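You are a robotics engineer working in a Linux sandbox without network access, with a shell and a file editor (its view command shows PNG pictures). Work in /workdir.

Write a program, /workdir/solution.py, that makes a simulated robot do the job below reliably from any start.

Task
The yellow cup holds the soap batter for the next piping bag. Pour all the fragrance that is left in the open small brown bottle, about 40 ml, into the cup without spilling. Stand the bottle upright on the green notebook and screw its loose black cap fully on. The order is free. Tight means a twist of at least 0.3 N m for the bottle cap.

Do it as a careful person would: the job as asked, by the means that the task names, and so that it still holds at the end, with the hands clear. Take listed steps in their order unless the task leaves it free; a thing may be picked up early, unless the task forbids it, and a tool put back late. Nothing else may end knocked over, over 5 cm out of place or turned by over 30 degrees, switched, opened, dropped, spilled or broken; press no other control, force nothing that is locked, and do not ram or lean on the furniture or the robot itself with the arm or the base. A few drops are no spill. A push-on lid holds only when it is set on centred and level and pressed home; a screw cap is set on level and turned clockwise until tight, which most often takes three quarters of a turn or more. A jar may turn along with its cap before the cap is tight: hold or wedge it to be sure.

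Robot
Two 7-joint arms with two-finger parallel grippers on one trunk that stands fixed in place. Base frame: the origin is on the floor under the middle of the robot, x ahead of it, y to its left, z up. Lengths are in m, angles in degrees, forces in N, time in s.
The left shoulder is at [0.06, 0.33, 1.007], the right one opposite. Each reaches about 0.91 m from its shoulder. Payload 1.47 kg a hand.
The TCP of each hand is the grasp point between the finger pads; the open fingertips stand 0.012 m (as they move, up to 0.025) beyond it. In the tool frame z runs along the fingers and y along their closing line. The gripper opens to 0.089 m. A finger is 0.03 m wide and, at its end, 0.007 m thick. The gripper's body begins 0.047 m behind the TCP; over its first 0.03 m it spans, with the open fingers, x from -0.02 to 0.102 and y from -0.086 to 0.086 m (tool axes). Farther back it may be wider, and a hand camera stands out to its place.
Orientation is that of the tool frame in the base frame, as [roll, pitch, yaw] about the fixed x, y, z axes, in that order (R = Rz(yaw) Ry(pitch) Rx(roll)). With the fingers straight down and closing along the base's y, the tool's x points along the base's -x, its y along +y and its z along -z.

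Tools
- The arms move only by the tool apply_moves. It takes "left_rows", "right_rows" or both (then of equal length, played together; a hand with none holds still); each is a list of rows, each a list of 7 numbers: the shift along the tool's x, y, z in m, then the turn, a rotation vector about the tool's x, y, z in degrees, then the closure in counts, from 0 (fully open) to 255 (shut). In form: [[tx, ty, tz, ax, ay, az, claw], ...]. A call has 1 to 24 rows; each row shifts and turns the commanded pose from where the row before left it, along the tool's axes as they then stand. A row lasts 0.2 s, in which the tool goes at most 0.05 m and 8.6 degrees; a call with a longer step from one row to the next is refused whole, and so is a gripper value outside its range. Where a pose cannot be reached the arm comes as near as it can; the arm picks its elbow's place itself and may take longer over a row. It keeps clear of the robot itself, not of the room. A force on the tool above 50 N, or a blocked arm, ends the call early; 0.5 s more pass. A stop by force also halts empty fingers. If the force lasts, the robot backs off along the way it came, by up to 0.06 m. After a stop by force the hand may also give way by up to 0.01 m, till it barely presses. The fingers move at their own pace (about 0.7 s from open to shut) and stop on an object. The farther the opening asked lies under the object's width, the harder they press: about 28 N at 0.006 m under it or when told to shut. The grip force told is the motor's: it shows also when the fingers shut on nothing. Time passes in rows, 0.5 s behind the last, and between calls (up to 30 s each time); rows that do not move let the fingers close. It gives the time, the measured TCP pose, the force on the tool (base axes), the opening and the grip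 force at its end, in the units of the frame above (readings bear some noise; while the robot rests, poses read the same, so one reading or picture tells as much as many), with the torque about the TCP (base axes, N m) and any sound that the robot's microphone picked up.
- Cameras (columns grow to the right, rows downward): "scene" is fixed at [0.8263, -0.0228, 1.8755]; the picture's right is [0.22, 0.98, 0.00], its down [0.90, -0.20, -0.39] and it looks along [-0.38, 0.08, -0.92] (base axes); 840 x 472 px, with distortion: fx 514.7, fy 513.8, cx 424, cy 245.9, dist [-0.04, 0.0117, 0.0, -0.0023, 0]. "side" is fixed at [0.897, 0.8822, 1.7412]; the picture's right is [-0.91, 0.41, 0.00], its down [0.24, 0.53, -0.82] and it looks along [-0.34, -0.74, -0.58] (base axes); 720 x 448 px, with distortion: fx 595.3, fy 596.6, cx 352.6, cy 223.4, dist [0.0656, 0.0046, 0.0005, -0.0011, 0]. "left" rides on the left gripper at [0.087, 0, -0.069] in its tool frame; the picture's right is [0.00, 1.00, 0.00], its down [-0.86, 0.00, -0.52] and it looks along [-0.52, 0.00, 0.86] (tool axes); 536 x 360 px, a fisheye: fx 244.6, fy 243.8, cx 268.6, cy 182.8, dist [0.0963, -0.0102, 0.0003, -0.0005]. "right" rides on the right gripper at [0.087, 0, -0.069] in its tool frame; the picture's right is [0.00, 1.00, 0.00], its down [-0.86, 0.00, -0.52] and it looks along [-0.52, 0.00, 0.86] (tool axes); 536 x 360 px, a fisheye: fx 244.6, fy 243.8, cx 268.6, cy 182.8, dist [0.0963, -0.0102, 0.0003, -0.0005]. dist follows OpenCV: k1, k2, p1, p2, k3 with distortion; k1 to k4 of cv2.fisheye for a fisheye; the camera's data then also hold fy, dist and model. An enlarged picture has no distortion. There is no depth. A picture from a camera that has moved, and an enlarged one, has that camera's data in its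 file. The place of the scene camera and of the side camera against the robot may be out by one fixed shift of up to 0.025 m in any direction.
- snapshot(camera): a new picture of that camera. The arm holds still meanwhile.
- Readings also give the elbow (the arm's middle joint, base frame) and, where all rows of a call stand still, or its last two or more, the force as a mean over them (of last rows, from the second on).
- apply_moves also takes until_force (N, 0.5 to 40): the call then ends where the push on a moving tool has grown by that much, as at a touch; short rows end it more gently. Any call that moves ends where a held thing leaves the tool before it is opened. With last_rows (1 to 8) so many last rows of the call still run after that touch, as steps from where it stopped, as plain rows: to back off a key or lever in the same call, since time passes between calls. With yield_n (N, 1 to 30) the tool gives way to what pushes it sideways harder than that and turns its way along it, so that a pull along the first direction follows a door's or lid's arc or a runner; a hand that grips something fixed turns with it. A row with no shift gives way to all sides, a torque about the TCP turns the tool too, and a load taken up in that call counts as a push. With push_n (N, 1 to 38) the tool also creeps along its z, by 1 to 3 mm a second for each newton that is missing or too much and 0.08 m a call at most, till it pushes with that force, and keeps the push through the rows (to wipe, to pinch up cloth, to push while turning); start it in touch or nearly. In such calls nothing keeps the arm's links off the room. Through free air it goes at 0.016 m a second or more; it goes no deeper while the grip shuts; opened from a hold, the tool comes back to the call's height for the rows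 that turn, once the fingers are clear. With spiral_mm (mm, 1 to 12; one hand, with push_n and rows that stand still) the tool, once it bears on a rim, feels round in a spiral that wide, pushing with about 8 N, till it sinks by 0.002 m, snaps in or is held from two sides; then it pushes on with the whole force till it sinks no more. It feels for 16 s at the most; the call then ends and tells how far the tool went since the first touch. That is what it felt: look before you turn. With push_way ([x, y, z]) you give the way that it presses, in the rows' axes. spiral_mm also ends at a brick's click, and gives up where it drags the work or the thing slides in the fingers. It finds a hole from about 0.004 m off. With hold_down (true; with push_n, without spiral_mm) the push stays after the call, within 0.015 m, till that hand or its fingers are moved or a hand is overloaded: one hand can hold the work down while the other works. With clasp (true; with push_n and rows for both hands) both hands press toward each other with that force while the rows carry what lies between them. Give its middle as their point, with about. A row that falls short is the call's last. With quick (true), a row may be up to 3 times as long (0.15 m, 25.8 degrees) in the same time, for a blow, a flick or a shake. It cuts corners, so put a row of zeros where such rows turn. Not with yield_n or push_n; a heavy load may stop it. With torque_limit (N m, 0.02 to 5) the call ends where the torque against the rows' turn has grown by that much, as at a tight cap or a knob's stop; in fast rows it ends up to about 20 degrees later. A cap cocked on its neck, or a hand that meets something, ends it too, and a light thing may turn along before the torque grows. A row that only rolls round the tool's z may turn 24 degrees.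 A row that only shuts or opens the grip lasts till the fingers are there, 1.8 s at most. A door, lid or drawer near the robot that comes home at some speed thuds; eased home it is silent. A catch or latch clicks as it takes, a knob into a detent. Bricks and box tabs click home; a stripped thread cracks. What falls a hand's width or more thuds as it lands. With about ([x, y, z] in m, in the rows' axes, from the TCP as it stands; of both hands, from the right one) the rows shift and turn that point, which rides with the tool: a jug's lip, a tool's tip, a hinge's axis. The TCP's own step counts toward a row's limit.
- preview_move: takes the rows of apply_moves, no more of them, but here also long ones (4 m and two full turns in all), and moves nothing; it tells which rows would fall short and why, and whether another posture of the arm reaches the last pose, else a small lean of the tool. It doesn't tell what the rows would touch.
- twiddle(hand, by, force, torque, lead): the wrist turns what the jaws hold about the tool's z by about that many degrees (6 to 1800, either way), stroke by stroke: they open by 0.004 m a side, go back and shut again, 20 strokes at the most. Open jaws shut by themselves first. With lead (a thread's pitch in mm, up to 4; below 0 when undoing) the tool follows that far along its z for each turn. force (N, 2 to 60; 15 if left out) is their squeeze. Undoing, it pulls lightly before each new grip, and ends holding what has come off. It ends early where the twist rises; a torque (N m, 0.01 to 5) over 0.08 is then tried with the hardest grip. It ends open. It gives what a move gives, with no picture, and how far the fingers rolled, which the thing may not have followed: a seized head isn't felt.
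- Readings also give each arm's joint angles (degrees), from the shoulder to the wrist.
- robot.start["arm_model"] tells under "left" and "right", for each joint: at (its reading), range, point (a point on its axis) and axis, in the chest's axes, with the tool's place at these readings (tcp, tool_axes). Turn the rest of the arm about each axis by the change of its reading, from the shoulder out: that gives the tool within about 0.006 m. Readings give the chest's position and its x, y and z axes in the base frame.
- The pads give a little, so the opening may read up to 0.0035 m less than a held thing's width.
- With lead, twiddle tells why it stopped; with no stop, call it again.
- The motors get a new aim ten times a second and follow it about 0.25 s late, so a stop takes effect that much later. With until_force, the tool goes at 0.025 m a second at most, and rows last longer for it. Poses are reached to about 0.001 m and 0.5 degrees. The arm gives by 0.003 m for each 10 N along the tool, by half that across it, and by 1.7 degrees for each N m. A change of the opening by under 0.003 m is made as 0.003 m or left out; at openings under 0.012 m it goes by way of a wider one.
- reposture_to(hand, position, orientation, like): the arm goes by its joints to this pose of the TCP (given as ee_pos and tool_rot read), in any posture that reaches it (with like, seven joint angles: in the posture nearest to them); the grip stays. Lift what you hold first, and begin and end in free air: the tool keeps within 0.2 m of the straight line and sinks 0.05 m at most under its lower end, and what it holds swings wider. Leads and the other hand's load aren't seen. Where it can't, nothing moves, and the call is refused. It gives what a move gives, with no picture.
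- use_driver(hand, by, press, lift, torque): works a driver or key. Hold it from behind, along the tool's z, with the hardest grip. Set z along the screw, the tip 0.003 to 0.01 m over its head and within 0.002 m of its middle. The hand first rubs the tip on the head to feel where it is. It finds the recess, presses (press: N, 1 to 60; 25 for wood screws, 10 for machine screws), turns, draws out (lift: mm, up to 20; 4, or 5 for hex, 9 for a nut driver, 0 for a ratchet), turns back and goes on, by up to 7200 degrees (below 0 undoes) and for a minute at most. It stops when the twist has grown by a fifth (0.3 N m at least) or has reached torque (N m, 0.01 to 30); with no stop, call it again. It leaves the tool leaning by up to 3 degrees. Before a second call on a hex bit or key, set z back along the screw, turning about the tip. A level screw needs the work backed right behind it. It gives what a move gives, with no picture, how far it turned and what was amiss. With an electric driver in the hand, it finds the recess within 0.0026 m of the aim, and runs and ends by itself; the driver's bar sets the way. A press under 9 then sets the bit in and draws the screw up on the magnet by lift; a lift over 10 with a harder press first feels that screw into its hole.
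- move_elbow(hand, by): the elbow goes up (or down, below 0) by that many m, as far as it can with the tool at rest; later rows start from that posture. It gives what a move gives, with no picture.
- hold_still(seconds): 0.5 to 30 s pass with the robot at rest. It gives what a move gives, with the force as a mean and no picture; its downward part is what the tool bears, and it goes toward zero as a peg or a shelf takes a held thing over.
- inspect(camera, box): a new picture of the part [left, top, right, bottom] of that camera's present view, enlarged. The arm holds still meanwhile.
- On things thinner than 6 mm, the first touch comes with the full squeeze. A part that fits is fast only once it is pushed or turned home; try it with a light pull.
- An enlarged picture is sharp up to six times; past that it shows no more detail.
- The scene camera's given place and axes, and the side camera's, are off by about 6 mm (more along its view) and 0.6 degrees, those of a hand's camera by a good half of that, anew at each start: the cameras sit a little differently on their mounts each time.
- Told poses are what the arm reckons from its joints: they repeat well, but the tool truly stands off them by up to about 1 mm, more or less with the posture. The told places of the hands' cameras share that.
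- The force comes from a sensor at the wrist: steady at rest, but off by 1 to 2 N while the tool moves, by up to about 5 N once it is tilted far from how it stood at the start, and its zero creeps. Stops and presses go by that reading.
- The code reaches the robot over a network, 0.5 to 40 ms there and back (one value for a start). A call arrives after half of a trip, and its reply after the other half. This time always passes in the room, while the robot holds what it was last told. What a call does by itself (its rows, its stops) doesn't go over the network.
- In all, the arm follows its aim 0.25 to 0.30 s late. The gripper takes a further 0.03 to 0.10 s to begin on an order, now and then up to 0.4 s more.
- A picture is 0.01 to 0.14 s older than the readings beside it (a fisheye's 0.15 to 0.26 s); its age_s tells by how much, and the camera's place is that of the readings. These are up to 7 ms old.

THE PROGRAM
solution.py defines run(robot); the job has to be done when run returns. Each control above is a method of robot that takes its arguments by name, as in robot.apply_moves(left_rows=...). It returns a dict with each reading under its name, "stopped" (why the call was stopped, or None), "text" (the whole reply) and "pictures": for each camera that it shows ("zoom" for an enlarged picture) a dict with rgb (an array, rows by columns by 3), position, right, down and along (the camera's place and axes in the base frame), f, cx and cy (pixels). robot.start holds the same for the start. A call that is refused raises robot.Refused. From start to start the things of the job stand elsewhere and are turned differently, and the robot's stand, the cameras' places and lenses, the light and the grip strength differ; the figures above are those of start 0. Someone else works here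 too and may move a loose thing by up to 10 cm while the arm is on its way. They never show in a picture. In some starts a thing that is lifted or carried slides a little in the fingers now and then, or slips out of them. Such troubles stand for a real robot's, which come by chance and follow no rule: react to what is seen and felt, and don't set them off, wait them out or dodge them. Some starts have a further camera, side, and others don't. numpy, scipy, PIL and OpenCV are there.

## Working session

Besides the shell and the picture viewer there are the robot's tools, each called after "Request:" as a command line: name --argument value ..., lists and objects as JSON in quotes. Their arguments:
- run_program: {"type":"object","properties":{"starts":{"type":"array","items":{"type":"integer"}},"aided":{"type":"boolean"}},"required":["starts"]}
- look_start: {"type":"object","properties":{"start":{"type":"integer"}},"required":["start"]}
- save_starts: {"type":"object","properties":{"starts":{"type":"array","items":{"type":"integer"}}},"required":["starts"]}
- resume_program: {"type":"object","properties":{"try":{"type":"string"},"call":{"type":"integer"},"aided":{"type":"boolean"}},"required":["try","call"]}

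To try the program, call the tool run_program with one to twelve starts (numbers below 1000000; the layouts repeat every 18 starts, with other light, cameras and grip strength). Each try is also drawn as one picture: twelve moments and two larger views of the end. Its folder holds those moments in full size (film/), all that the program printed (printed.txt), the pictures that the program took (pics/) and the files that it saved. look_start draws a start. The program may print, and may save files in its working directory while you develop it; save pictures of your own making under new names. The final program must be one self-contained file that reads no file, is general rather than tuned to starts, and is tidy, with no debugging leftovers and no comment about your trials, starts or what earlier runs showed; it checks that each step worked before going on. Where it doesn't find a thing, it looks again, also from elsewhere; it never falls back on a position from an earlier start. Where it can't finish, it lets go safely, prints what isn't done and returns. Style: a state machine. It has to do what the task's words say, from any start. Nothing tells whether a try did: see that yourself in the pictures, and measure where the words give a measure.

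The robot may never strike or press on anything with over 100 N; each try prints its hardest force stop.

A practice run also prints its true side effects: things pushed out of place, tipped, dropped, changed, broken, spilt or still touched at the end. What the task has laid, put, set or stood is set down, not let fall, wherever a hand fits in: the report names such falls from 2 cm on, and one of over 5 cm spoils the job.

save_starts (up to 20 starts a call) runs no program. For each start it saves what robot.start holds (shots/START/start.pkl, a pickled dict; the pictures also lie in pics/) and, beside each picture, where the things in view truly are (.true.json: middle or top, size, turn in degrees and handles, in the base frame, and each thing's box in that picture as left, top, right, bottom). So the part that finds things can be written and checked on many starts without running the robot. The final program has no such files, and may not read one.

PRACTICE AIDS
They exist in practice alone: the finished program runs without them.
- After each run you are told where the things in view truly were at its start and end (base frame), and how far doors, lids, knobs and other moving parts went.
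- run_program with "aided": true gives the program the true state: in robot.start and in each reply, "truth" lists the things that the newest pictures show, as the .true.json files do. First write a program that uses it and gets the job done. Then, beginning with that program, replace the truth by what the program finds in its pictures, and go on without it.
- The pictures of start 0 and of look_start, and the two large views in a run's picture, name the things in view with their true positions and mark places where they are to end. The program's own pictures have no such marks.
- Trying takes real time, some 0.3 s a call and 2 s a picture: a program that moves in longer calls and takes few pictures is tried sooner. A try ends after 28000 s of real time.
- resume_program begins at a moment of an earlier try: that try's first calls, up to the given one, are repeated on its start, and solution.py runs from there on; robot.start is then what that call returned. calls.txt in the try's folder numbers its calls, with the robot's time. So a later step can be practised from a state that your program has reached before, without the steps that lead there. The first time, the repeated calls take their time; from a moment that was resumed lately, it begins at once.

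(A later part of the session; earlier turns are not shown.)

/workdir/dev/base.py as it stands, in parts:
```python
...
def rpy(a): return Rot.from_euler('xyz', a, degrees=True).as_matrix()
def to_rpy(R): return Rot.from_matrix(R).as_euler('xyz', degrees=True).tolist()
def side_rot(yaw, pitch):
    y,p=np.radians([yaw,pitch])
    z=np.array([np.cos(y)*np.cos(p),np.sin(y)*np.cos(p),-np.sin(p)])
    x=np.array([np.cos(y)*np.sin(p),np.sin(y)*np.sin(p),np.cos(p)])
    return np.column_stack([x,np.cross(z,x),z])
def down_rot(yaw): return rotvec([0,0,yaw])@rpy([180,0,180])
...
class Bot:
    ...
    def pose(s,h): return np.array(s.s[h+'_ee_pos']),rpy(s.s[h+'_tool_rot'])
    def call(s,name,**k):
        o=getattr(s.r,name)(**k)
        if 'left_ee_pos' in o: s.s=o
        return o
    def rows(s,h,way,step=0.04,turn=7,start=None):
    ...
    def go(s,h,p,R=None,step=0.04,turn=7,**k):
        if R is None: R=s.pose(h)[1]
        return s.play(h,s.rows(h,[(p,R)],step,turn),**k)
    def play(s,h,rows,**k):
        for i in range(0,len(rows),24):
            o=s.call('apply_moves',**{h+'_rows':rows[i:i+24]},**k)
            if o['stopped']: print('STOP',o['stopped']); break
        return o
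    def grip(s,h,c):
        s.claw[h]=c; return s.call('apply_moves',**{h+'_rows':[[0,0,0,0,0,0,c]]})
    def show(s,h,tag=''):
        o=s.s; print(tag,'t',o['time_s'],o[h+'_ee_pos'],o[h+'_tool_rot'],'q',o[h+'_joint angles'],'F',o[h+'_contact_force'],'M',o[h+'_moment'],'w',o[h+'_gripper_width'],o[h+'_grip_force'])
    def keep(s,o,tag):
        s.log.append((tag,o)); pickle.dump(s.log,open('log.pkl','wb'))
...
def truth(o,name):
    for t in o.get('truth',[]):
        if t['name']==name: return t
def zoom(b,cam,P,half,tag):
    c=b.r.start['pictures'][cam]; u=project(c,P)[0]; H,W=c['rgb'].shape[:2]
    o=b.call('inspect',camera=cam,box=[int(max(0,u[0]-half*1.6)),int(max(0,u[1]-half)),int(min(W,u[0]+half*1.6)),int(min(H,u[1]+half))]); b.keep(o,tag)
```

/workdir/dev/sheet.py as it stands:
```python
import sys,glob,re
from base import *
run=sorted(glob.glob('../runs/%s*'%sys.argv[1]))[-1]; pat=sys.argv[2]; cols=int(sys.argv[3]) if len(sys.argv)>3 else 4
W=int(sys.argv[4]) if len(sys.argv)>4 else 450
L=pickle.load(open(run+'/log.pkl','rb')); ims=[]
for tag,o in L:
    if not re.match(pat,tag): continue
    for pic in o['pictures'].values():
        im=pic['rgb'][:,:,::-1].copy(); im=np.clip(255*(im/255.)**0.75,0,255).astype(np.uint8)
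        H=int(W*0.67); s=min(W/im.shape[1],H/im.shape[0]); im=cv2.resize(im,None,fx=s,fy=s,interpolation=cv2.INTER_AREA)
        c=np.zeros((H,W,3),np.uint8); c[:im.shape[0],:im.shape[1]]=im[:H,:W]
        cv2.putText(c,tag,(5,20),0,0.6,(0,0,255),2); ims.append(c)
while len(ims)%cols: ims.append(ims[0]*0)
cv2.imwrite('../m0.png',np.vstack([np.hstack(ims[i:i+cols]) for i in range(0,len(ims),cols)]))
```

View /workdir/m1.png

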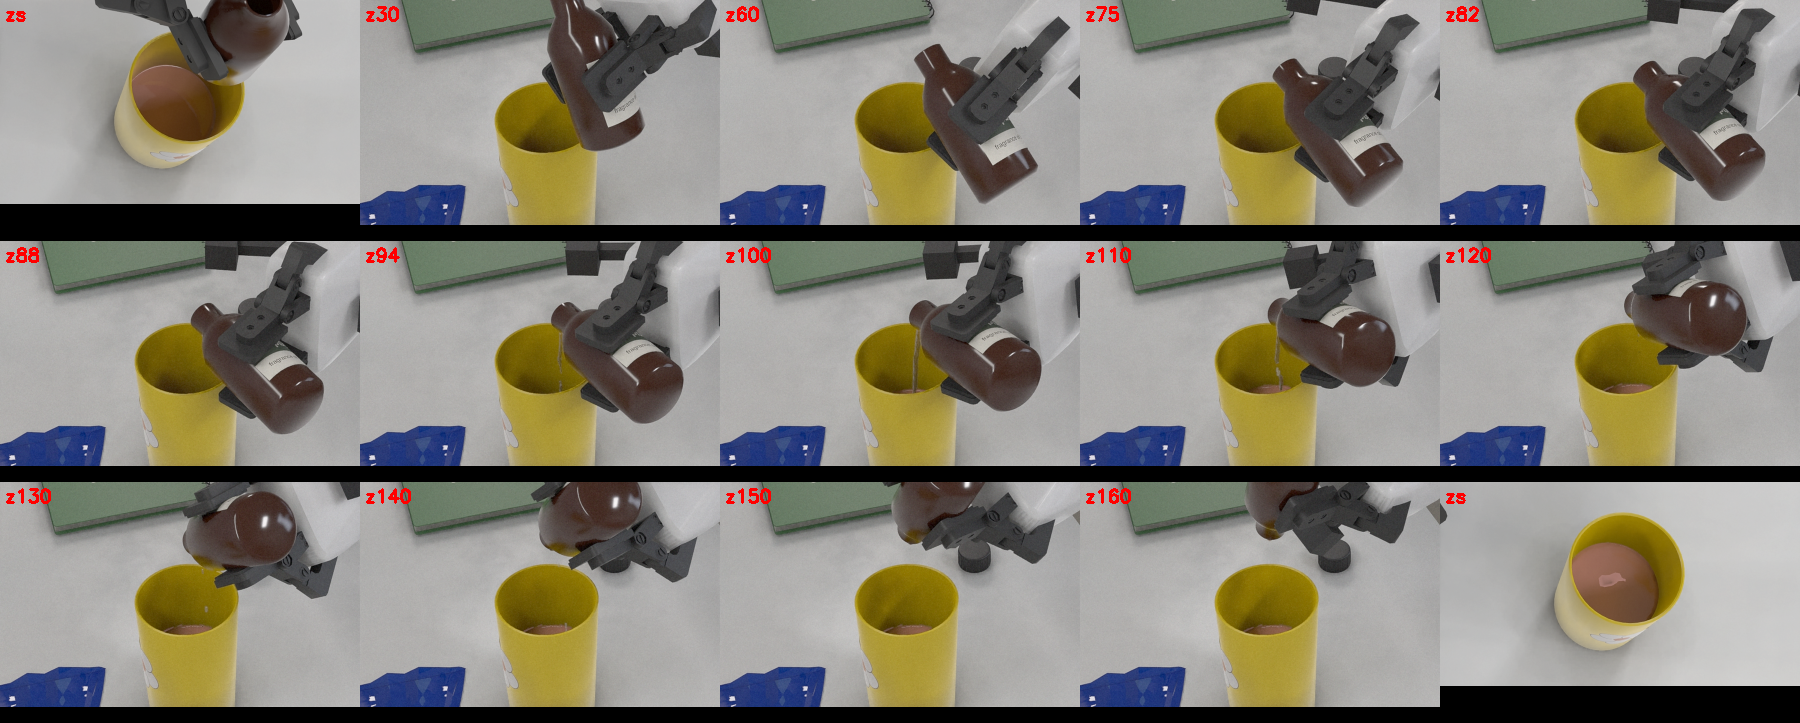

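View /workdir/m0.png

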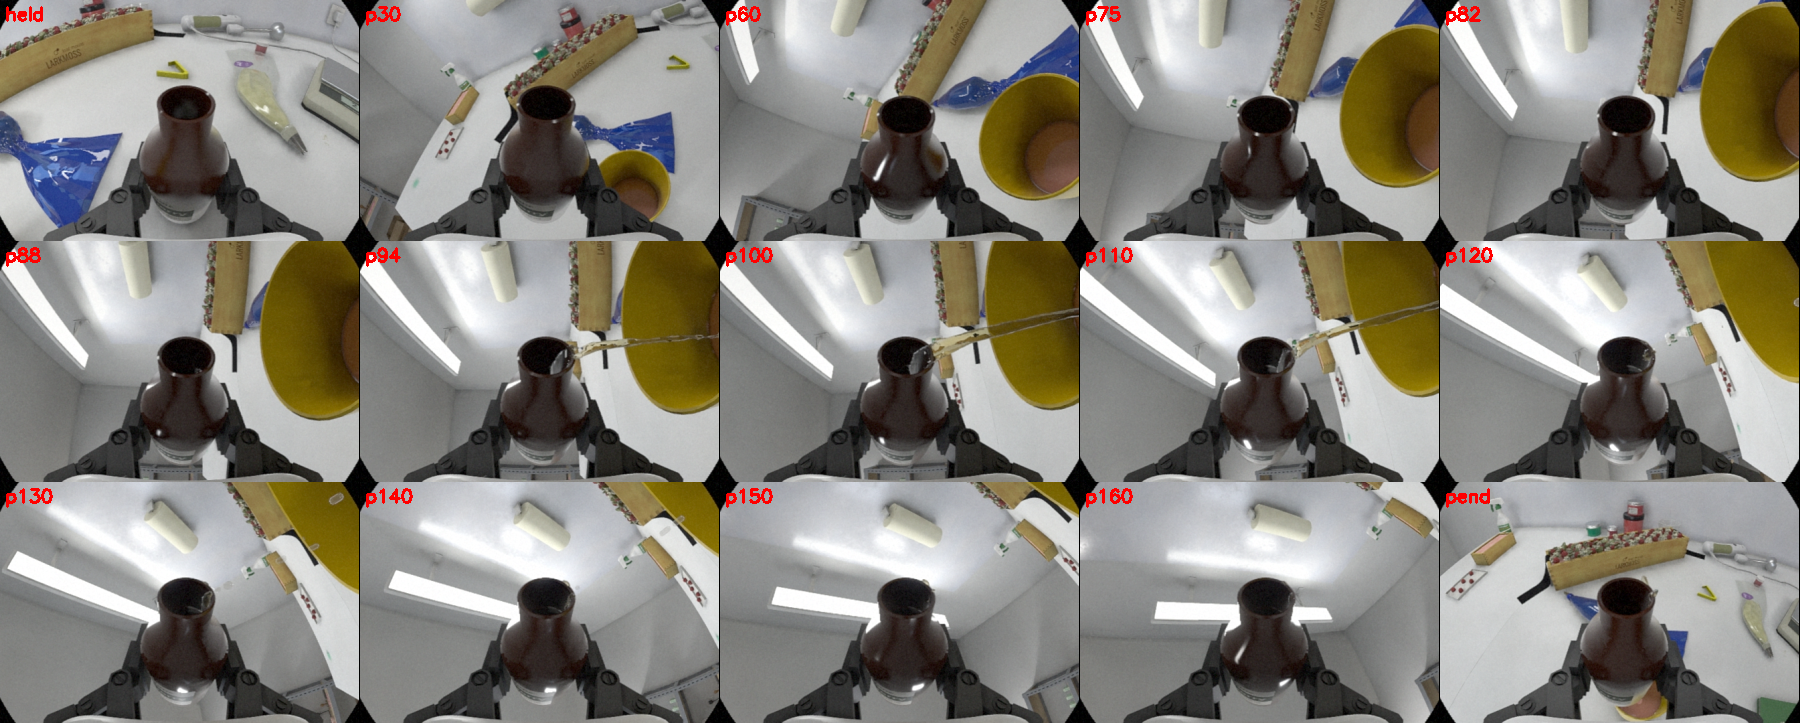

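```bash
cd /workdir/dev; cat > t5.py <<'E'
def tr(b,cam='scene'):
    o=b.call('snapshot',camera=cam); b.keep(o,'c'+cam)
    for n in ('fragrance bottle','bottle cap'): print('   ',truth(o,n))
    return o
def run(robot):
    b=Bot(robot); st=robot.start
    B=np.array(truth(st,'fragrance bottle')['centre']); K=np.array(truth(st,'bottle cap')['centre'])
    B[2]=0.9; K[2]=0.9
    b.grip('right',100)
    b.go('right',K+[0,0,0.12],down_rot(0)); b.show('right')
    b.keep(b.call('snapshot',camera='right'),'r')
    b.grip('right',255)
    b.go('right',K+[0,-0.035,0.035]); b.go('right',K+[0,-0.035,0.015],step=0.003,until_force=3); b.show('right','table')
    b.go('right',K+[0,-0.035,0.06]); b.grip('right',100);b.go('right',K+[0,0,0.06])
    b.go('right',K+[0,0,0.028],step=0.01); b.show('right')
    b.keep(b.call('snapshot',camera='right'),'r')
    b.grip('right',255); b.show('right')
    b.keep(b.call('snapshot',camera='right'),'r')
    b.go('right',K+[0,0,0.05],step=0.01); b.go('right',[0.5,-0.2,1.0],step=0.02); b.show('right')
    b.go('right',[0.5,-0.2,1.0],down_rot(90));b.go('right',[0.5,-0.2,1.06],down_rot(175)); b.show('right')
    tr(b,'right')
    R=side_rot(-5,15); g=B+[0,0,0.047]-0.006*R[:,2]
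    pre=g-0.07*side_rot(-5,0)[:,2]
    b.call('reposture_to',hand='left',position=(pre+[0,0,0.13]).tolist(),orientation=to_rpy(R),like=[30,10,10,115,-110,30,120]); b.show('left')
    b.go('left',pre,R,step=0.025); b.go('left',g,R,step=0.012); b.grip('left',255); b.show('left','grip')
    S=np.array([0.56,-0.02,0.9])
    b.play('left',b.rows('left',[(g+[0,0,0.02],R),(g-B+S+[0,0,0.02],R)],step=0.02))
    b.go('left',g-B+S-[0,0,0.005],R,step=0.003,until_force=3); b.show('left','down')
    b.grip('left',60); b.go('left',g-B+S,R); b.grip('left',255); b.show('left','regrip')
    o=tr(b,'left'); S=np.array(truth(o,'fragrance bottle')['centre']); S[2]=0.9
    b.go('right',S+[0,0,0.16],down_rot(175),step=0.02); b.show('right')
    b.go('right',S+[0,0,0.148],down_rot(175),step=0.02); b.show('right')
    tr(b,'left'); tr(b,'right'); zoom(b,'side',S+[0,0,0.1],50,'side')
E
cat base.py t5.py > ../solution.py
python3 - <<'E'
from base import *
for h in ('left','right'):
  for s in range(0,18,2):
    st=pickle.load(open(f'../shots/{s}/start.pkl','rb')); pic=st['pictures'][h]
    p=np.array(st[h+'_ee_pos']); R=rpy(st[h+'_tool_rot'])
    print(h,s,R.T@(pic['position']-p),R.T@pic['along'],R.T@pic['right'],pic['f'],pic['cx'],pic['cy'],pic['dist'][:2])
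ims=[pickle.load(open(f'../shots/{s}/start.pkl','rb'))['pictures']['left']['rgb'][200:,60:480,::-1] for s in range(12)]
ims=[np.clip(255*(im/255.)**0.6,0,255).astype(np.uint8).copy() for im in ims]
for im in ims:
    cv2.line(im,(0,27),(420,27),(0,0,255));cv2.line(im,(115,0),(115,160),(0,0,255));cv2.line(im,(300,0),(300,160),(0,0,255))
cv2.imwrite('../m1.png',np.vstack([np.hstack(ims[i:i+3]) for i in range(0,12,3)]))
E
```

```text
left 0 [ 0.0878 -0.0003 -0.069 ] [-0.5177  0.0001  0.8556] [-0.0007  1.     -0.0006] 244.6 268.6 182.8 [ 0.0963 -0.0102]
left 2 [ 0.0858 -0.0005 -0.0692] [-0.5173  0.0002  0.8558] [-0.0006  1.     -0.0006] 244.6 268.6 182.8 [ 0.0963 -0.0102]
left 4 [ 0.0873  0.0007 -0.0689] [-0.5174  0.001   0.8558] [-0.0006  1.     -0.0014] 244.6 268.6 182.8 [ 0.0963 -0.0102]
left 6 [ 0.0865 -0.0012 -0.0696] [-0.518   0.001   0.8554] [0.0028 1.     0.0006] 244.6 268.6 182.8 [ 0.0963 -0.0102]
left 8 [ 0.086  -0.0008 -0.0692] [-0.5172 -0.0012  0.8559] [0.0001 1.     0.0014] 244.6 268.6 182.8 [ 0.0963 -0.0102]
left 10 [ 0.0871  0.0011 -0.0694] [-0.5179  0.0005  0.8555] [-0.0005  1.     -0.0008] 244.6 268.6 182.8 [ 0.0963 -0.0102]
left 12 [ 0.0876  0.0002 -0.0694] [-0.5159  0.0012  0.8567] [ 0.0013  1.     -0.0005] 244.6 268.6 182.8 [ 0.0963 -0.0102]
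left 14 [ 0.0868 -0.0007 -0.0687] [-0.5173 -0.0001  0.8558] [0.0001 1.     0.0001] 244.6 268.6 182.8 [ 0.0963 -0.0102]
left 16 [ 0.0865  0.0013 -0.069 ] [-0.5177  0.0011  0.8556] [-0.0001  1.     -0.0015] 244.6 268.6 182.8 [ 0.0963 -0.0102]
right 0 [ 0.0881 -0.0006 -0.069 ] [-0.5173 -0.0014  0.8558] [-0.002   1.      0.0005] 244.6 268.6 182.8 [ 0.0963 -0.0102]
right 2 [ 0.0851 -0.     -0.0691] [-0.5164 -0.0006  0.8564] [-0.0005  1.      0.0003] 244.6 268.6 182.8 [ 0.0963 -0.0102]
right 4 [ 0.088   0.0009 -0.0689] [-0.5175  0.0002  0.8557] [-0.0005  1.     -0.0006] 244.6 268.6 182.8 [ 0.0963 -0.0102]
right 6 [ 0.0859 -0.0009 -0.0694] [-0.517   0.0003  0.8559] [0.0022 1.     0.0011] 244.6 268.6 182.8 [ 0.0963 -0.0102]
right 8 [ 0.0856 -0.0011 -0.0689] [-0.5174 -0.0002  0.8558] [0.0005 1.     0.0006] 244.6 268.6 182.8 [ 0.0963 -0.0102]
right 10 [ 0.0874  0.0012 -0.069 ] [-0.5179 -0.0002  0.8555] [-0.0002  1.     -0.    ] 244.6 268.6 182.8 [ 0.0963 -0.0102]
right 12 [ 0.088  -0.0004 -0.069 ] [-0.5168  0.0013  0.8561] [ 0.0009  1.     -0.0009] 244.6 268.6 182.8 [ 0.0963 -0.0102]
right 14 [ 0.086  -0.0008 -0.0688] [-0.517   0.0013  0.856 ] [ 0.0011  1.     -0.0009] 244.6 268.6 182.8 [ 0.0963 -0.0102]
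right 16 [ 0.0871  0.0018 -0.0686] [-0.5166  0.0013  0.8562] [-0.0003  1.     -0.0017] 244.6 268.6 182.8 [ 0.0963 -0.0102]
```

Request:
run_program --starts '[2]' --aided true

```text
start 2: the program ran to its end; ended at 45 s after 33 calls; force stops 0; side effects: fragrance is still touched; fragrance/cap is still touched; picture: runs/008_start2/film.png
truly, at the start (base frame, m): fragrance bottle middle [0.633, 0.053, 0.956], turned 16.0 degrees; plastic cup middle [0.637, 0.31, 0.959], turned -178.0 degrees; notebook middle [0.582, -0.232, 0.906], turned -5.0 degrees; bottle cap middle [0.5, 0.05, 0.908], turned -90.0 degrees
truly, at the end (base frame, m): fragrance bottle middle [0.562, -0.02, 0.956], turned 36.0 degrees; plastic cup middle [0.637, 0.31, 0.959], turned -178.0 degrees; notebook middle [0.582, -0.232, 0.906], turned -5.0 degrees; bottle cap middle [0.5, -0.2, 0.974], turned -12.0 degrees; star nozzle middle [0.769, -0.11, 0.909], turned -163.0 degrees; tare key middle [0.762, -0.299, 0.935], slid to -0.0 (shut 0.0, open 0.002); teaspoon middle [0.58, -0.47, 0.907], turned -15.0 degrees; blue piping bag middle [0.763, 0.267, 0.914]; yellow clip bar middle [0.917, 0.048, 0.905], turned to 52.0 degrees (shut 0.0, open 60.0); clear piping bag middle [0.924, -0.11, 0.908]; bag clip middle [0.937, 0.031, 0.906], turned 25.0 degrees; digital scale middle [0.861, -0.313, 0.921], turned -135.0 degrees; silicone spatula middle [0.538, -0.58, 0.904], turned -6.0 degrees; yellow clip hook middle [0.961, 0.047, 0.905], turned to -0.0 degrees (shut 0.0, open 20.0)
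truly, parts that move: yellow clip bar turns from 0 (shut) to 60 (open) degrees: 52 at the start, 52 to 52 on the way, 52 at the end; tare key slides from 0 (shut) to 2 (open) mm: -0 at the start, -0 to -0 on the way, -0 at the end; right bench cupboard door turns from 0 (shut) to 108 (open) degrees: 0 at the start, 0 to 0 on the way, 0 at the end; yellow clip hook turns from 0 (shut) to 20 (open) degrees: -0 at the start, -0 to -0 on the way, -0 at the end
ed pose is now the measured one
 t 25.7 [0.4996, -0.2014, 1.001] [-179.9, 0.7, -113.8] q [148.5, -102.7, -40.6, 107.7, -88.9, 139.9, -175.4] F [-0.1, -0.1, 0.0] M [0.0, -0.02, 0.0] w 0.0287 27.4
    {'name': 'fragrance bottle', 'centre': [0.633, 0.053, 0.956], 'size': [0.048, 0.048, 0.112], 'yaw': 16.0, 'tilt': 0, 'foot_top_z': [0.9, 1.012]}
    {'name': 'bottle cap', 'centre': [0.5, -0.2, 0.974], 'size': [0.029, 0.029, 0.016], 'yaw': -12.0, 'tilt': 1, 'foot_top_z': [0.966, 0.983]}
 t 31.6 [0.5578, 0.0602, 1.0779] [-179.9, -74.8, -5.2] q [31.6, -9.1, 2.6, 131.2, -115.7, 31.2, 128.0] F [0.1, 0.5, 0.0] M [-0.02, 0.0, -0.07] w 0.0887 0.1
grip t 36.9 [0.628, 0.0548, 0.9492] [-179.9, -75.2, -4.9] q [25.1, 14.8, 7.5, 123.1, -136.1, 41.0, 149.5] F [-0.2, 0.5, 2.3] M [0.01, 0.0, -0.06] w 0.0476 28.1
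STOP stopped in row 3 (left hand): the force on the tool changed by as much as was asked; the commanded pose now lies on the row's line, as far along as the tool got
down t 40.4 [0.5542, -0.0198, 0.9694] [179.8, -74.9, -4.7] q [32.6, 10.5, 13.8, 126.5, -119.6, 48.1, 140.2] F [0.4, 0.6, 0.8] M [-0.01, 0.01, -0.08] w 0.0464 27.5
regrip t 43.9 [0.5541, -0.0203, 0.9492] [-179.9, -74.9, -5.0] q [32.8, 13.0, 14.0, 126.7, -121.5, 50.0, 142.8] F [-0.3, 0.4, -0.1] M [0.01, -0.02, -0.07] w 0.0464 27.9
    {'name': 'fragrance bottle', 'centre': [0.562, -0.02, 0.956], 'size': [0.048, 0.048, 0.112], 'yaw': 36.0, 'tilt': 0, 'foot_top_z': [0.9, 1.012]}
    {'name': 'bottle cap', 'centre': [0.5, -0.2, 0.974], 'size': [0.029, 0.029, 0.016], 'yaw': -12.0, 'tilt': 1, 'foot_top_z': [0.966, 0.983]}
 t 44.7 [0.4996, -0.2015, 1.001] [-179.9, 0.7, -113.9] q [148.5, -102.7, -40.6, 107.7, -88.9, 139.9, -175.4] F [0.0, 0.1, 0.1] M [-0.03, 0.0, 0.0] w 0.0287 27.6
 t 45.4 [0.4996, -0.2015, 1.001] [-179.9, 0.7, -113.9] q [148.5, -102.7, -40.6, 107.7, -88.9, 139.9, -175.4] F [0.0, -0.1, -0.1] M [0.01, 0.01, 0.0] w 0.0287 27.8
    {'name': 'fragrance bottle', 'centre': [0.562, -0.02, 0.956], 'size': [0.048, 0.048, 0.112], 'yaw': 36.0, 'tilt': 0, 'foot_top_z': [0.9, 1.012]}
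    {'name': 'bottle cap', 'centre': [0.5, -0.2, 0.974], 'size': [0.029, 0.029, 0.016], 'yaw': -12.0, 'tilt': 1, 'foot_top_z': [0.966, 0.983]}
    {'name': 'fragrance bottle', 'centre': [0.562, -0.02, 0.956], 'size': [0.048, 0.048, 0.112], 'yaw': 36.0, 'tilt': 0, 'foot_top_z': [0.9, 1.012]}
    {'name': 'bottle cap', 'centre': [0.5, -0.2, 0.974], 'size': [0.029, 0.029, 0.016], 'yaw': -12.0, 'tilt': 1, 'foot_top_z': [0.966, 0.983]}
```

```bash
cd /workdir/dev; cat $(ls -d ../runs/* | tail -1)/printed.txt | cut -c1-200 | head -12; python3 sheet.py '' '.' 4 440; tail -3 $(ls -d ../runs/* | tail -1)/calls.txt
```

```text
 t 4.2 [0.4999, 0.0505, 1.0211] [-179.9, 0.0, 179.9] q [52.1, 21.7, -14.5, 80.4, 5.4, 78.6, -142.3] F [0.0, 0.0, 0.1] M [0.0, 0.0, 0.0] w 0.0539 0.1
STOP stopped in row 6 (right hand): the force on the tool changed by as much as was asked; the commanded pose now lies on the row's line, as far along as the tool got
table t 9.1 [0.4999, 0.015, 0.924] [-179.9, 0.0, 179.9] q [52.6, 19.8, -16.7, 99.4, 6.3, 61.7, -146.0] F [-0.1, -0.3, 0.6] M [0.01, 0.0, 0.0] w 0.0 22.6
 t 13.9 [0.5, 0.0487, 0.9282] [-180.0, 0.0, 179.9] q [52.4, 23.6, -14.1, 93.1, 6.1, 64.1, -143.1] F [-0.2, -0.1, 0.2] M [0.01, -0.03, 0.0] w 0.0545 0.0
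 t 15.9 [0.5001, 0.0495, 0.9282] [-180.0, 0.0, 179.9] q [52.4, 23.7, -14.0, 92.9, 6.1, 64.2, -143.0] F [-0.2, 0.0, 0.1] M [-0.01, -0.03, 0.0] w 0.0287 27.8
 t 20.4 [0.4993, -0.1994, 0.9992] [-180.0, 0.0, 179.9] q [38.4, -3.5, -21.3, 115.3, -1.4, 68.0, -162.2] F [0.2, 0.0, 0.0] M [0.0, 0.03, 0.0] w 0.0287 27.7
STOP stopped in row 12 (right hand): the arm was blocked; the commanded pose is now the measured one
 t 25.7 [0.4996, -0.2014, 1.001] [-179.9, 0.7, -113.8] q [148.5, -102.7, -40.6, 107.7, -88.9, 139.9, -175.4] F [-0.1, -0.1, 0.0] M [0.0, -0.02, 0.0] w 0.0287 27.4
    {'name': 'fragrance bottle', 'centre': [0.633, 0.053, 0.956], 'size': [0.048, 0.048, 0.112], 'yaw': 16.0, 'tilt': 0, 'foot_top_z': [0.9, 1.012]}
    {'name': 'bottle cap', 'centre': [0.5, -0.2, 0.974], 'size': [0.029, 0.029, 0.016], 'yaw': -12.0, 'tilt': 1, 'foot_top_z': [0.966, 0.983]}
 t 31.6 [0.5578, 0.0602, 1.0779] [-179.9, -74.8, -5.2] q [31.6, -9.1, 2.6, 131.2, -115.7, 31.2, 128.0] F [0.1, 0.5, 0.0] M [-0.02, 0.0, -0.07] w 0.0887 0.1
grip t 36.9 [0.628, 0.0548, 0.9492] [-179.9, -75.2, -4.9] q [25.1, 14.8, 7.5, 123.1, -136.1, 41.0, 149.5] F [-0.2, 0.5, 2.3] M [0.01, 0.0, -0.06] w 0.0476 28.1
31 45.4 s snapshot
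32 45.5 s snapshot
33 45.5 s inspect
```

View /workdir/m0.png

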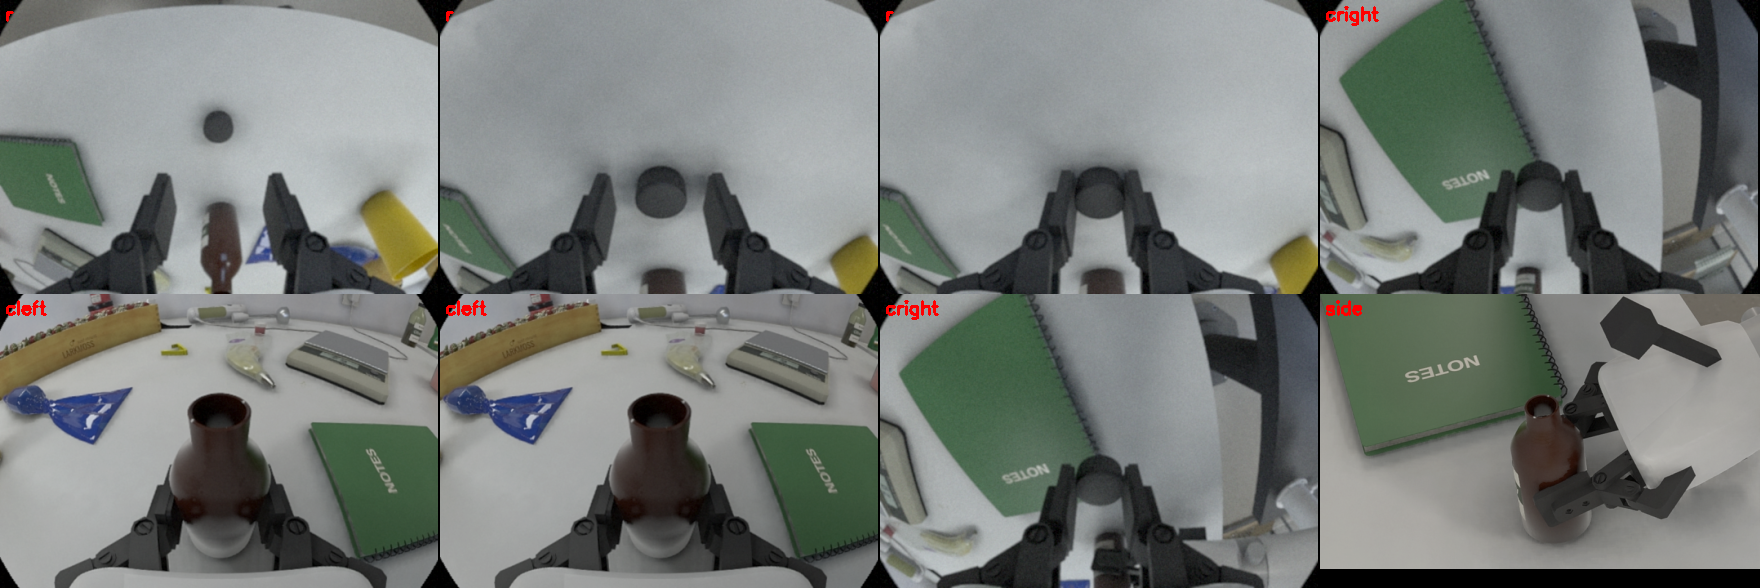

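View /workdir/m1.png

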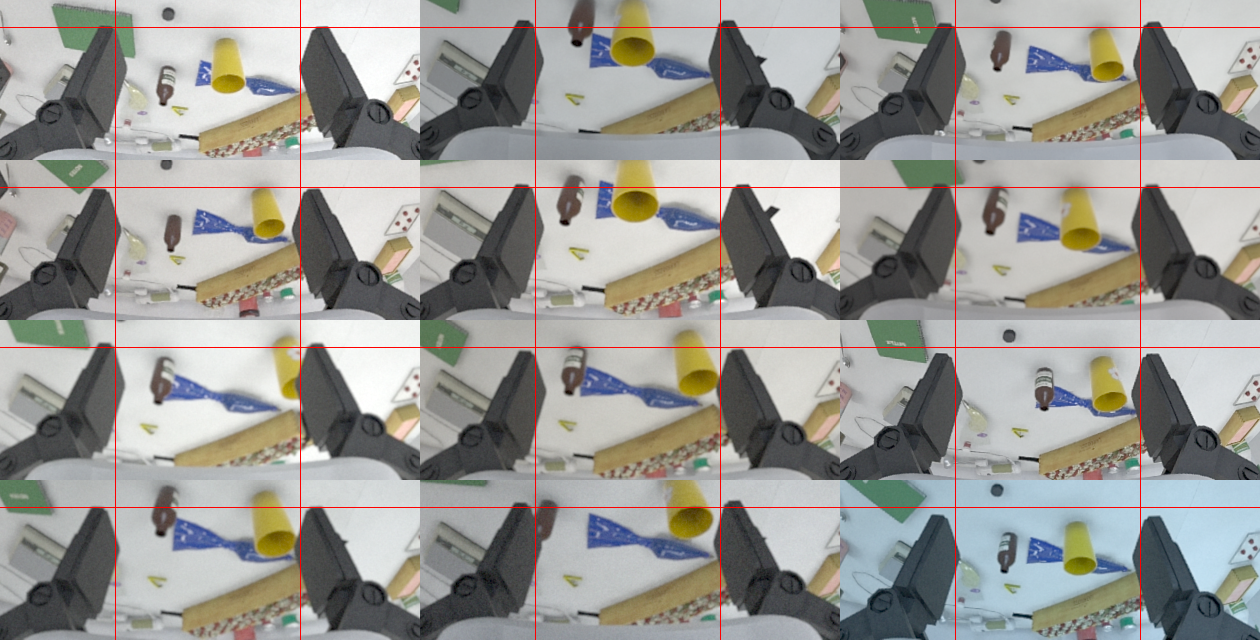

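```bash
cd /workdir/dev; sed -i 's/down_rot(90))/down_rot(-90))/; s/down_rot(175)/down_rot(-185)/g' t5.py
python3 - <<'E'
s=open('t5.py').read()
s=s.replace("""    b.play('left',b.rows('left',[(g+[0,0,0.02],R),(g-B+S+[0,0,0.02],R)],step=0.02))
""","""    tr(b,'left')
    b.go('left',g+[0,0,0.025],R,step=0.02); tr(b,'left')
    b.go('left',g-B+S+[0,0,0.025],R,step=0.02); tr(b,'left')
""")
open('t5.py','w').write(s)
E
cat base.py t5.py > ../solution.py
```

```text
(no output)
```

Request:
run_program --starts '[2]' --aided true

```text
start 2: the program ran to its end; ended at 49 s after 37 calls; force stops 0; side effects: fragrance is still touched; fragrance/cap is still touched; picture: runs/009_start2/film.png
truly, at the start (base frame, m): fragrance bottle middle [0.633, 0.053, 0.956], turned 16.0 degrees; plastic cup middle [0.637, 0.31, 0.959], turned -178.0 degrees; notebook middle [0.582, -0.232, 0.906], turned -5.0 degrees; bottle cap middle [0.5, 0.05, 0.908], turned -90.0 degrees
truly, at the end (base frame, m): fragrance bottle middle [0.563, -0.019, 0.956], turned 32.0 degrees; plastic cup middle [0.637, 0.31, 0.959], turned -178.0 degrees; notebook middle [0.582, -0.232, 0.906], turned -5.0 degrees; bottle cap middle [0.573, -0.02, 1.021], turned 73.0 degrees; star nozzle middle [0.769, -0.11, 0.909], turned -163.0 degrees; tare key middle [0.762, -0.299, 0.935], slid to -0.0 (shut 0.0, open 0.002); blue piping bag middle [0.763, 0.267, 0.914]; yellow clip bar middle [0.917, 0.048, 0.905], turned to 52.0 degrees (shut 0.0, open 60.0); clear piping bag middle [0.924, -0.11, 0.908]; bag clip middle [0.937, 0.031, 0.906], turned 25.0 degrees; yellow clip hook middle [0.961, 0.047, 0.905], turned to -0.0 degrees (shut 0.0, open 20.0); digital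 scale middle [0.861, -0.313, 0.921], turned -135.0 degrees
truly, parts that move: yellow clip bar turns from 0 (shut) to 60 (open) degrees: 52 at the start, 52 to 52 on the way, 52 at the end; tare key slides from 0 (shut) to 2 (open) mm: -0 at the start, -0 to -0 on the way, -0 at the end; right bench cupboard door turns from 0 (shut) to 108 (open) degrees: 0 at the start, 0 to 0 on the way, 0 at the end; yellow clip hook turns from 0 (shut) to 20 (open) degrees: -0 at the start, -0 to -0 on the way, -0 at the end
6], 'size': [0.048, 0.048, 0.112], 'yaw': 17.0, 'tilt': 0, 'foot_top_z': [0.9, 1.012]}
    {'name': 'bottle cap', 'centre': [0.507, -0.2, 1.033], 'size': [0.029, 0.029, 0.016], 'yaw': 74.0, 'tilt': 2, 'foot_top_z': [1.024, 1.041]}
    {'name': 'fragrance bottle', 'centre': [0.634, 0.054, 0.982], 'size': [0.048, 0.048, 0.112], 'yaw': 17.0, 'tilt': 0, 'foot_top_z': [0.926, 1.038]}
    {'name': 'bottle cap', 'centre': [0.507, -0.2, 1.033], 'size': [0.029, 0.029, 0.016], 'yaw': 74.0, 'tilt': 2, 'foot_top_z': [1.024, 1.041]}
    {'name': 'fragrance bottle', 'centre': [0.564, -0.019, 0.956], 'size': [0.048, 0.048, 0.112], 'yaw': 32.0, 'tilt': 0, 'foot_top_z': [0.9, 1.012]}
    {'name': 'bottle cap', 'centre': [0.507, -0.2, 1.033], 'size': [0.029, 0.029, 0.016], 'yaw': 74.0, 'tilt': 2, 'foot_top_z': [1.024, 1.041]}
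STOP stopped in row 3 (left hand): the force on the tool changed by as much as was asked; the commanded pose now lies on the row's line, as far along as the tool got
down t 41.8 [0.5536, -0.0192, 0.9742] [-179.9, -75.4, -5.3] q [32.7, 9.8, 13.6, 126.8, -120.1, 48.0, 140.3] F [0.2, 0.7, 0.5] M [0.0, -0.11, -0.05] w 0.0455 27.7
regrip t 45.3 [0.5548, -0.0195, 0.9484] [178.8, -74.6, -3.9] q [32.7, 13.0, 13.8, 126.7, -121.9, 49.5, 143.3] F [-0.1, 0.6, -0.1] M [-0.02, -0.01, -0.09] w 0.0455 27.5
    {'name': 'fragrance bottle', 'centre': [0.563, -0.019, 0.956], 'size': [0.048, 0.048, 0.112], 'yaw': 32.0, 'tilt': 0, 'foot_top_z': [0.9, 1.012]}
    {'name': 'bottle cap', 'centre': [0.507, -0.2, 1.033], 'size': [0.029, 0.029, 0.016], 'yaw': 74.0, 'tilt': 2, 'foot_top_z': [1.024, 1.041]}
 t 47.9 [0.5632, -0.0186, 1.0608] [-179.9, -0.2, -4.9] q [35.6, 24.3, -5.4, 69.6, 2.1, 86.0, 35.4] F [0.1, 0.0, 0.0] M [0.01, 0.0, 0.0] w 0.0287 27.8
 t 48.8 [0.5632, -0.0198, 1.047] [-179.9, 0.3, -4.9] q [35.4, 24.1, -5.3, 72.0, 2.4, 84.2, 35.2] F [0.1, -0.1, 0.0] M [0.01, 0.02, 0.0] w 0.0287 28.5
    {'name': 'fragrance bottle', 'centre': [0.563, -0.019, 0.956], 'size': [0.048, 0.048, 0.112], 'yaw': 32.0, 'tilt': 0, 'foot_top_z': [0.9, 1.012]}
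    {'name': 'bottle cap', 'centre': [0.573, -0.02, 1.021], 'size': [0.029, 0.029, 0.016], 'yaw': 73.0, 'tilt': 1, 'foot_top_z': [1.012, 1.029]}
    {'name': 'fragrance bottle', 'centre': [0.563, -0.019, 0.956], 'size': [0.048, 0.048, 0.112], 'yaw': 32.0, 'tilt': 0, 'foot_top_z': [0.9, 1.012]}
    {'name': 'bottle cap', 'centre': [0.573, -0.02, 1.021], 'size': [0.029, 0.029, 0.016], 'yaw': 73.0, 'tilt': 1, 'foot_top_z': [1.012, 1.029]}
```

```bash
cd /workdir/dev; cat $(ls -d ../runs/* | tail -1)/printed.txt | cut -c1-200 | sed -n 8,19p; python3 sheet.py '' 'c|s' 4 440; tail -3 $(ls -d ../runs/* | tail -1)/calls.txt
```

```text
    {'name': 'fragrance bottle', 'centre': [0.633, 0.053, 0.956], 'size': [0.048, 0.048, 0.112], 'yaw': 16.0, 'tilt': 0, 'foot_top_z': [0.9, 1.012]}
    {'name': 'bottle cap', 'centre': [0.507, -0.2, 1.033], 'size': [0.029, 0.029, 0.016], 'yaw': 74.0, 'tilt': 2, 'foot_top_z': [1.025, 1.042]}
 t 32.8 [0.5573, 0.0602, 1.0787] [-179.1, -75.1, -5.9] q [26.9, -9.2, 7.2, 131.3, -115.6, 31.1, 128.4] F [0.1, 0.5, 0.0] M [-0.02, 0.01, -0.08] w 0.0887 0.0
grip t 38.0 [0.6272, 0.0545, 0.9483] [-179.7, -74.9, -5.2] q [25.3, 14.7, 7.2, 123.1, -136.0, 40.6, 149.4] F [-0.1, 0.7, -0.3] M [-0.03, -0.05, -0.09] w 0.0476 27.6
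    {'name': 'fragrance bottle', 'centre': [0.634, 0.055, 0.956], 'size': [0.048, 0.048, 0.112], 'yaw': 17.0, 'tilt': 0, 'foot_top_z': [0.9, 1.012]}
    {'name': 'bottle cap', 'centre': [0.507, -0.2, 1.033], 'size': [0.029, 0.029, 0.016], 'yaw': 74.0, 'tilt': 2, 'foot_top_z': [1.024, 1.041]}
    {'name': 'fragrance bottle', 'centre': [0.634, 0.054, 0.982], 'size': [0.048, 0.048, 0.112], 'yaw': 17.0, 'tilt': 0, 'foot_top_z': [0.926, 1.038]}
    {'name': 'bottle cap', 'centre': [0.507, -0.2, 1.033], 'size': [0.029, 0.029, 0.016], 'yaw': 74.0, 'tilt': 2, 'foot_top_z': [1.024, 1.041]}
    {'name': 'fragrance bottle', 'centre': [0.564, -0.019, 0.956], 'size': [0.048, 0.048, 0.112], 'yaw': 32.0, 'tilt': 0, 'foot_top_z': [0.9, 1.012]}
    {'name': 'bottle cap', 'centre': [0.507, -0.2, 1.033], 'size': [0.029, 0.029, 0.016], 'yaw': 74.0, 'tilt': 2, 'foot_top_z': [1.024, 1.041]}
STOP stopped in row 3 (left hand): the force on the tool changed by as much as was asked; the commanded pose now lies on the row's line, as far along as the tool got
down t 41.8 [0.5536, -0.0192, 0.9742] [-179.9, -75.4, -5.3] q [32.7, 9.8, 13.6, 126.8, -120.1, 48.0, 140.3] F [0.2, 0.7, 0.5] M [0.0, -0.11, -0.05] w 0.0455 27.7
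35 48.8 s snapshot
36 48.8 s snapshot
37 48.8 s inspect
```

View /workdir/m0.png

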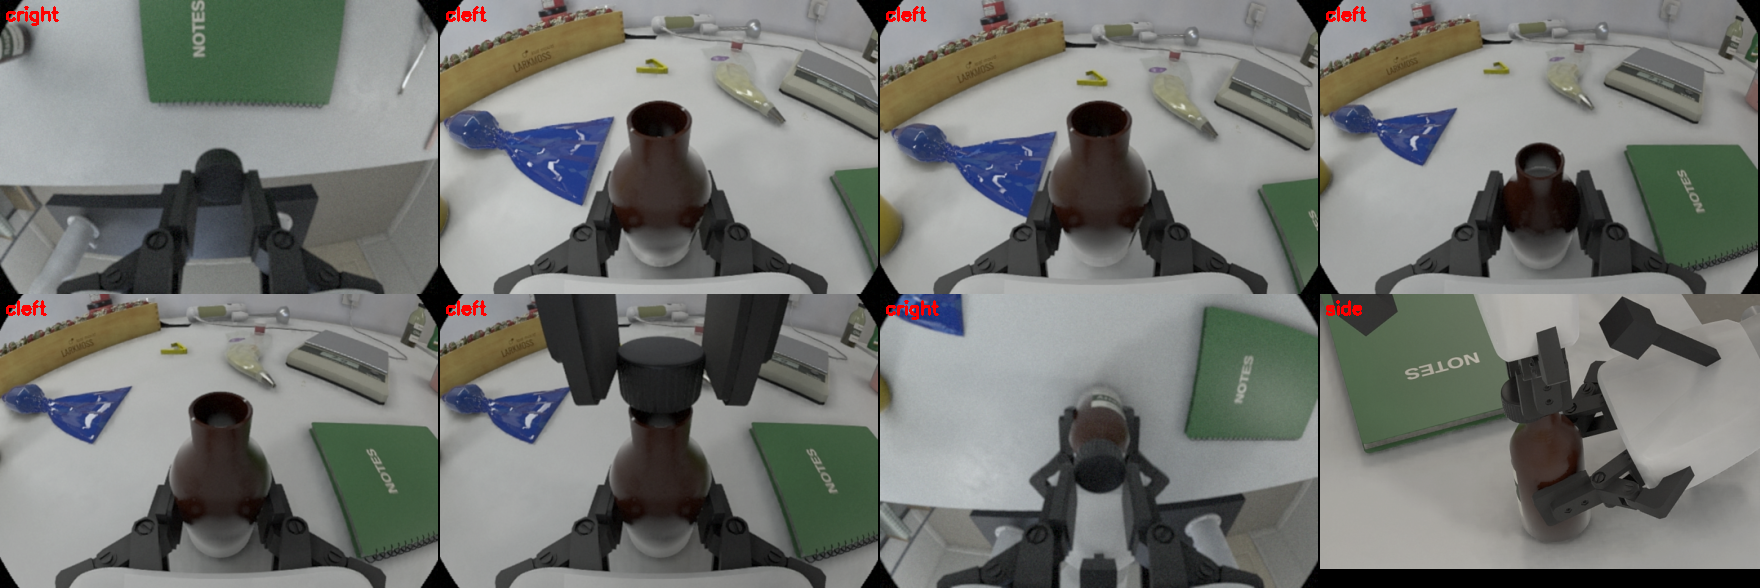

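```bash
cd /workdir/dev; cat > t6.py <<'E'
OFF=[0.0,0.0,0]
def tr(b,cam='left'):
    o=b.call('snapshot',camera=cam); b.keep(o,'c'+cam)
    B,K=truth(o,'fragrance bottle'),truth(o,'bottle cap')
    print('   B',B['centre'],B['yaw'],B['tilt'],'K',K and (K['centre'],K['yaw'],K['tilt'],K['foot_top_z']))
    return np.array(B['centre']),np.array(K['centre']) if K else None
def extra(o): print('   ',o['stopped'],{k:v for k,v in o.items() if not k.startswith(('left_','right_','chest','time','text','truth','pictures','stopped'))})
def run(robot):
    b=Bot(robot); b.claw={'left':255,'right':255}
    b.call('hold_still',seconds=0.5)
    B,K=tr(b)
    p,R=b.pose('right'); d=B-K+OFF; d[2]=0.005
    b.go('right',p+d); b.show('right'); B,K=tr(b)
    p,R=b.pose('right')
    o=b.go('right',p-[0,0,0.025],step=0.002,until_force=4); b.show('right'); extra(o); B,K=tr(b)
    o=b.call('apply_moves',right_rows=[[0,0,0,0,0,0,255]]*5,push_n=6); b.show('right'); extra(o); B,K=tr(b)
    b.grip('right',120); B,K=tr(b)
    p,R=b.pose('right'); b.go('right',[B[0],B[1],p[2]]); b.show('right')
    for i in range(9):
        b.grip('right',135)
        o=b.call('apply_moves',right_rows=[[0,0,0,0,0,-15,135]]*(2 if i==0 else 4)); 
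        b.grip('right',255)
        o=b.call('apply_moves',right_rows=[[0,0,0,0,0,4,255]]*15,push_n=5,torque_limit=0.45); b.show('right',i); extra(o); B,K=tr(b)
        if o['stopped']: break
    zoom(b,'side',B+[0,0,0.05],50,'side') if 'side' in robot.start.get('pictures',{}) else None
E
cat base.py t6.py > ../solution.py
```

```text
(no output)
```

Request:
resume_program --try "009_start2" --call 34 --aided true

```text
start 2: the program ran to its end; ended at 98 s after 41 calls; force stops 0; side effects: fragrance is still touched; fragrance/cap is still touched; picture: runs/010_start2/film.png
truly, at the start (base frame, m): fragrance bottle middle [0.633, 0.053, 0.956], turned 16.0 degrees; plastic cup middle [0.637, 0.31, 0.959], turned -178.0 degrees; notebook middle [0.582, -0.232, 0.906], turned -5.0 degrees; bottle cap middle [0.5, 0.05, 0.908], turned -90.0 degrees
truly, at the end (base frame, m): fragrance bottle middle [0.562, -0.019, 0.956], turned 31.0 degrees; plastic cup middle [0.637, 0.31, 0.959], turned -178.0 degrees; notebook middle [0.582, -0.232, 0.906], turned -5.0 degrees; bottle cap middle [0.562, -0.019, 1.008], turned 132.0 degrees; star nozzle middle [0.769, -0.11, 0.909], turned -163.0 degrees; tare key middle [0.762, -0.299, 0.935], slid to -0.0 (shut 0.0, open 0.002); blue piping bag middle [0.763, 0.267, 0.914]; yellow clip bar middle [0.917, 0.048, 0.905], turned to 52.0 degrees (shut 0.0, open 60.0); clear piping bag middle [0.924, -0.11, 0.908]; bag clip middle [0.937, 0.031, 0.906], turned 25.0 degrees; yellow clip hook middle [0.961, 0.047, 0.905], turned to -0.0 degrees (shut 0.0, open 20.0); digital scale middle [0.861, -0.313, 0.921], turned -135.0 degrees
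truly, parts that move: yellow clip bar turns from 0 (shut) to 60 (open) degrees: 52 at the start, 52 to 52 on the way, 52 at the end; tare key slides from 0 (shut) to 2 (open) mm: -0 at the start, -0 to -0 on the way, -0 at the end; right bench cupboard door turns from 0 (shut) to 108 (open) degrees: 0 at the start, 0 to 0 on the way, 0 at the end; yellow clip hook turns from 0 (shut) to 20 (open) degrees: -0 at the start, -0 to -0 on the way, -0 at the end
.2, 1.8, 81.2, 36.2] F [0.5, -0.6, 5.7] M [-0.11, 0.04, 0.01] w 0.0287 28.8
    None {"right joints allow a turn about the tool's z of": [140.0, -220.0]}
   B [0.563, -0.019, 0.956] 32.0 0 K ([0.563, -0.019, 1.01], 73.0, 0, [1.002, 1.018])
   B [0.563, -0.019, 0.956] 32.0 0 K ([0.563, -0.019, 1.01], 73.0, 0, [1.002, 1.018])
 t 57.2 [0.5628, -0.0189, 1.033] [179.8, 0.0, -5.0] q [35.5, 23.7, -5.1, 74.9, 1.9, 81.6, 35.6] F [-0.3, 0.0, 0.2] M [-0.01, -0.05, 0.0] w 0.0467 0.0
0 t 63.6 [0.5633, -0.0191, 1.0316] [-179.9, 0.0, -35.0] q [37.8, 23.7, -8.2, 75.4, 3.4, 81.1, 64.7] F [0.1, -1.4, 4.2] M [-0.04, 0.15, 0.03] w 0.0287 28.3
    None {"right joints allow a turn about the tool's z of": [120.0, -250.0]}
   B [0.563, -0.019, 0.956] 32.0 0 K ([0.563, -0.019, 1.01], 13.0, 0, [1.002, 1.018])
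1 t 70.9 [0.5632, -0.0195, 1.0276] [-179.9, 0.0, -35.1] q [37.0, 23.5, -7.1, 76.2, 2.9, 80.4, 65.0] F [0.9, -1.4, 4.2] M [-0.04, -0.05, 0.02] w 0.0287 28.2
    None {"right joints allow a turn about the tool's z of": [120.0, -250.0]}
   B [0.563, -0.019, 0.956] 32.0 0 K ([0.563, -0.019, 1.009], -47.0, 0, [1.001, 1.017])
2 t 78.2 [0.5627, -0.0189, 1.0239] [180.0, 0.0, -35.1] q [36.3, 23.4, -6.1, 76.9, 2.4, 79.7, 65.4] F [0.0, -1.2, 4.5] M [-0.07, 0.05, 0.03] w 0.0287 27.5
    None {"right joints allow a turn about the tool's z of": [120.0, -250.0]}
   B [0.563, -0.019, 0.956] 32.0 0 K ([0.563, -0.019, 1.009], -107.0, 0, [1.001, 1.017])
3 t 85.9 [0.5632, -0.019, 1.0199] [-180.0, 0.0, -34.8] q [35.5, 23.5, -5.1, 77.4, 2.1, 79.3, 65.3] F [-0.9, -2.0, 4.4] M [-0.04, 0.11, 0.02] w 0.0284 27.7
    None {"right joints allow a turn about the tool's z of": [110.0, -250.0]}
   B [0.563, -0.019, 0.956] 32.0 0 K ([0.563, -0.019, 1.008], -166.0, 0, [1.0, 1.016])
4 t 93.2 [0.5632, -0.0194, 1.016] [-179.9, 0.0, -34.9] q [34.9, 23.3, -4.2, 78.3, 1.7, 78.4, 65.5] F [0.8, -1.1, 5.4] M [-0.02, -0.01, 0.02] w 0.0287 27.7
    None {"right joints allow a turn about the tool's z of": [110.0, -250.0]}
   B [0.563, -0.019, 0.956] 32.0 0 K ([0.563, -0.019, 1.008], 134.0, 0, [1.0, 1.016])
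5 t 98.1 [0.5629, -0.0193, 1.0142] [179.9, 0.1, 22.6] q [28.7, 23.4, 4.0, 78.4, -1.8, 78.4, 10.2] F [0.7, -0.3, 1.3] M [0.02, 0.02, -0.12] w 0.0284 27.7
    stopped in row 3 (right hand): the torque grew by the amount asked; the commanded pose is now the measured one {"right joints allow a turn about the tool's z of": [170.0, -190.0]}
   B [0.562, -0.019, 0.956] 31.0 0 K ([0.562, -0.019, 1.008], 132.0, 0, [1.0, 1.016])
```

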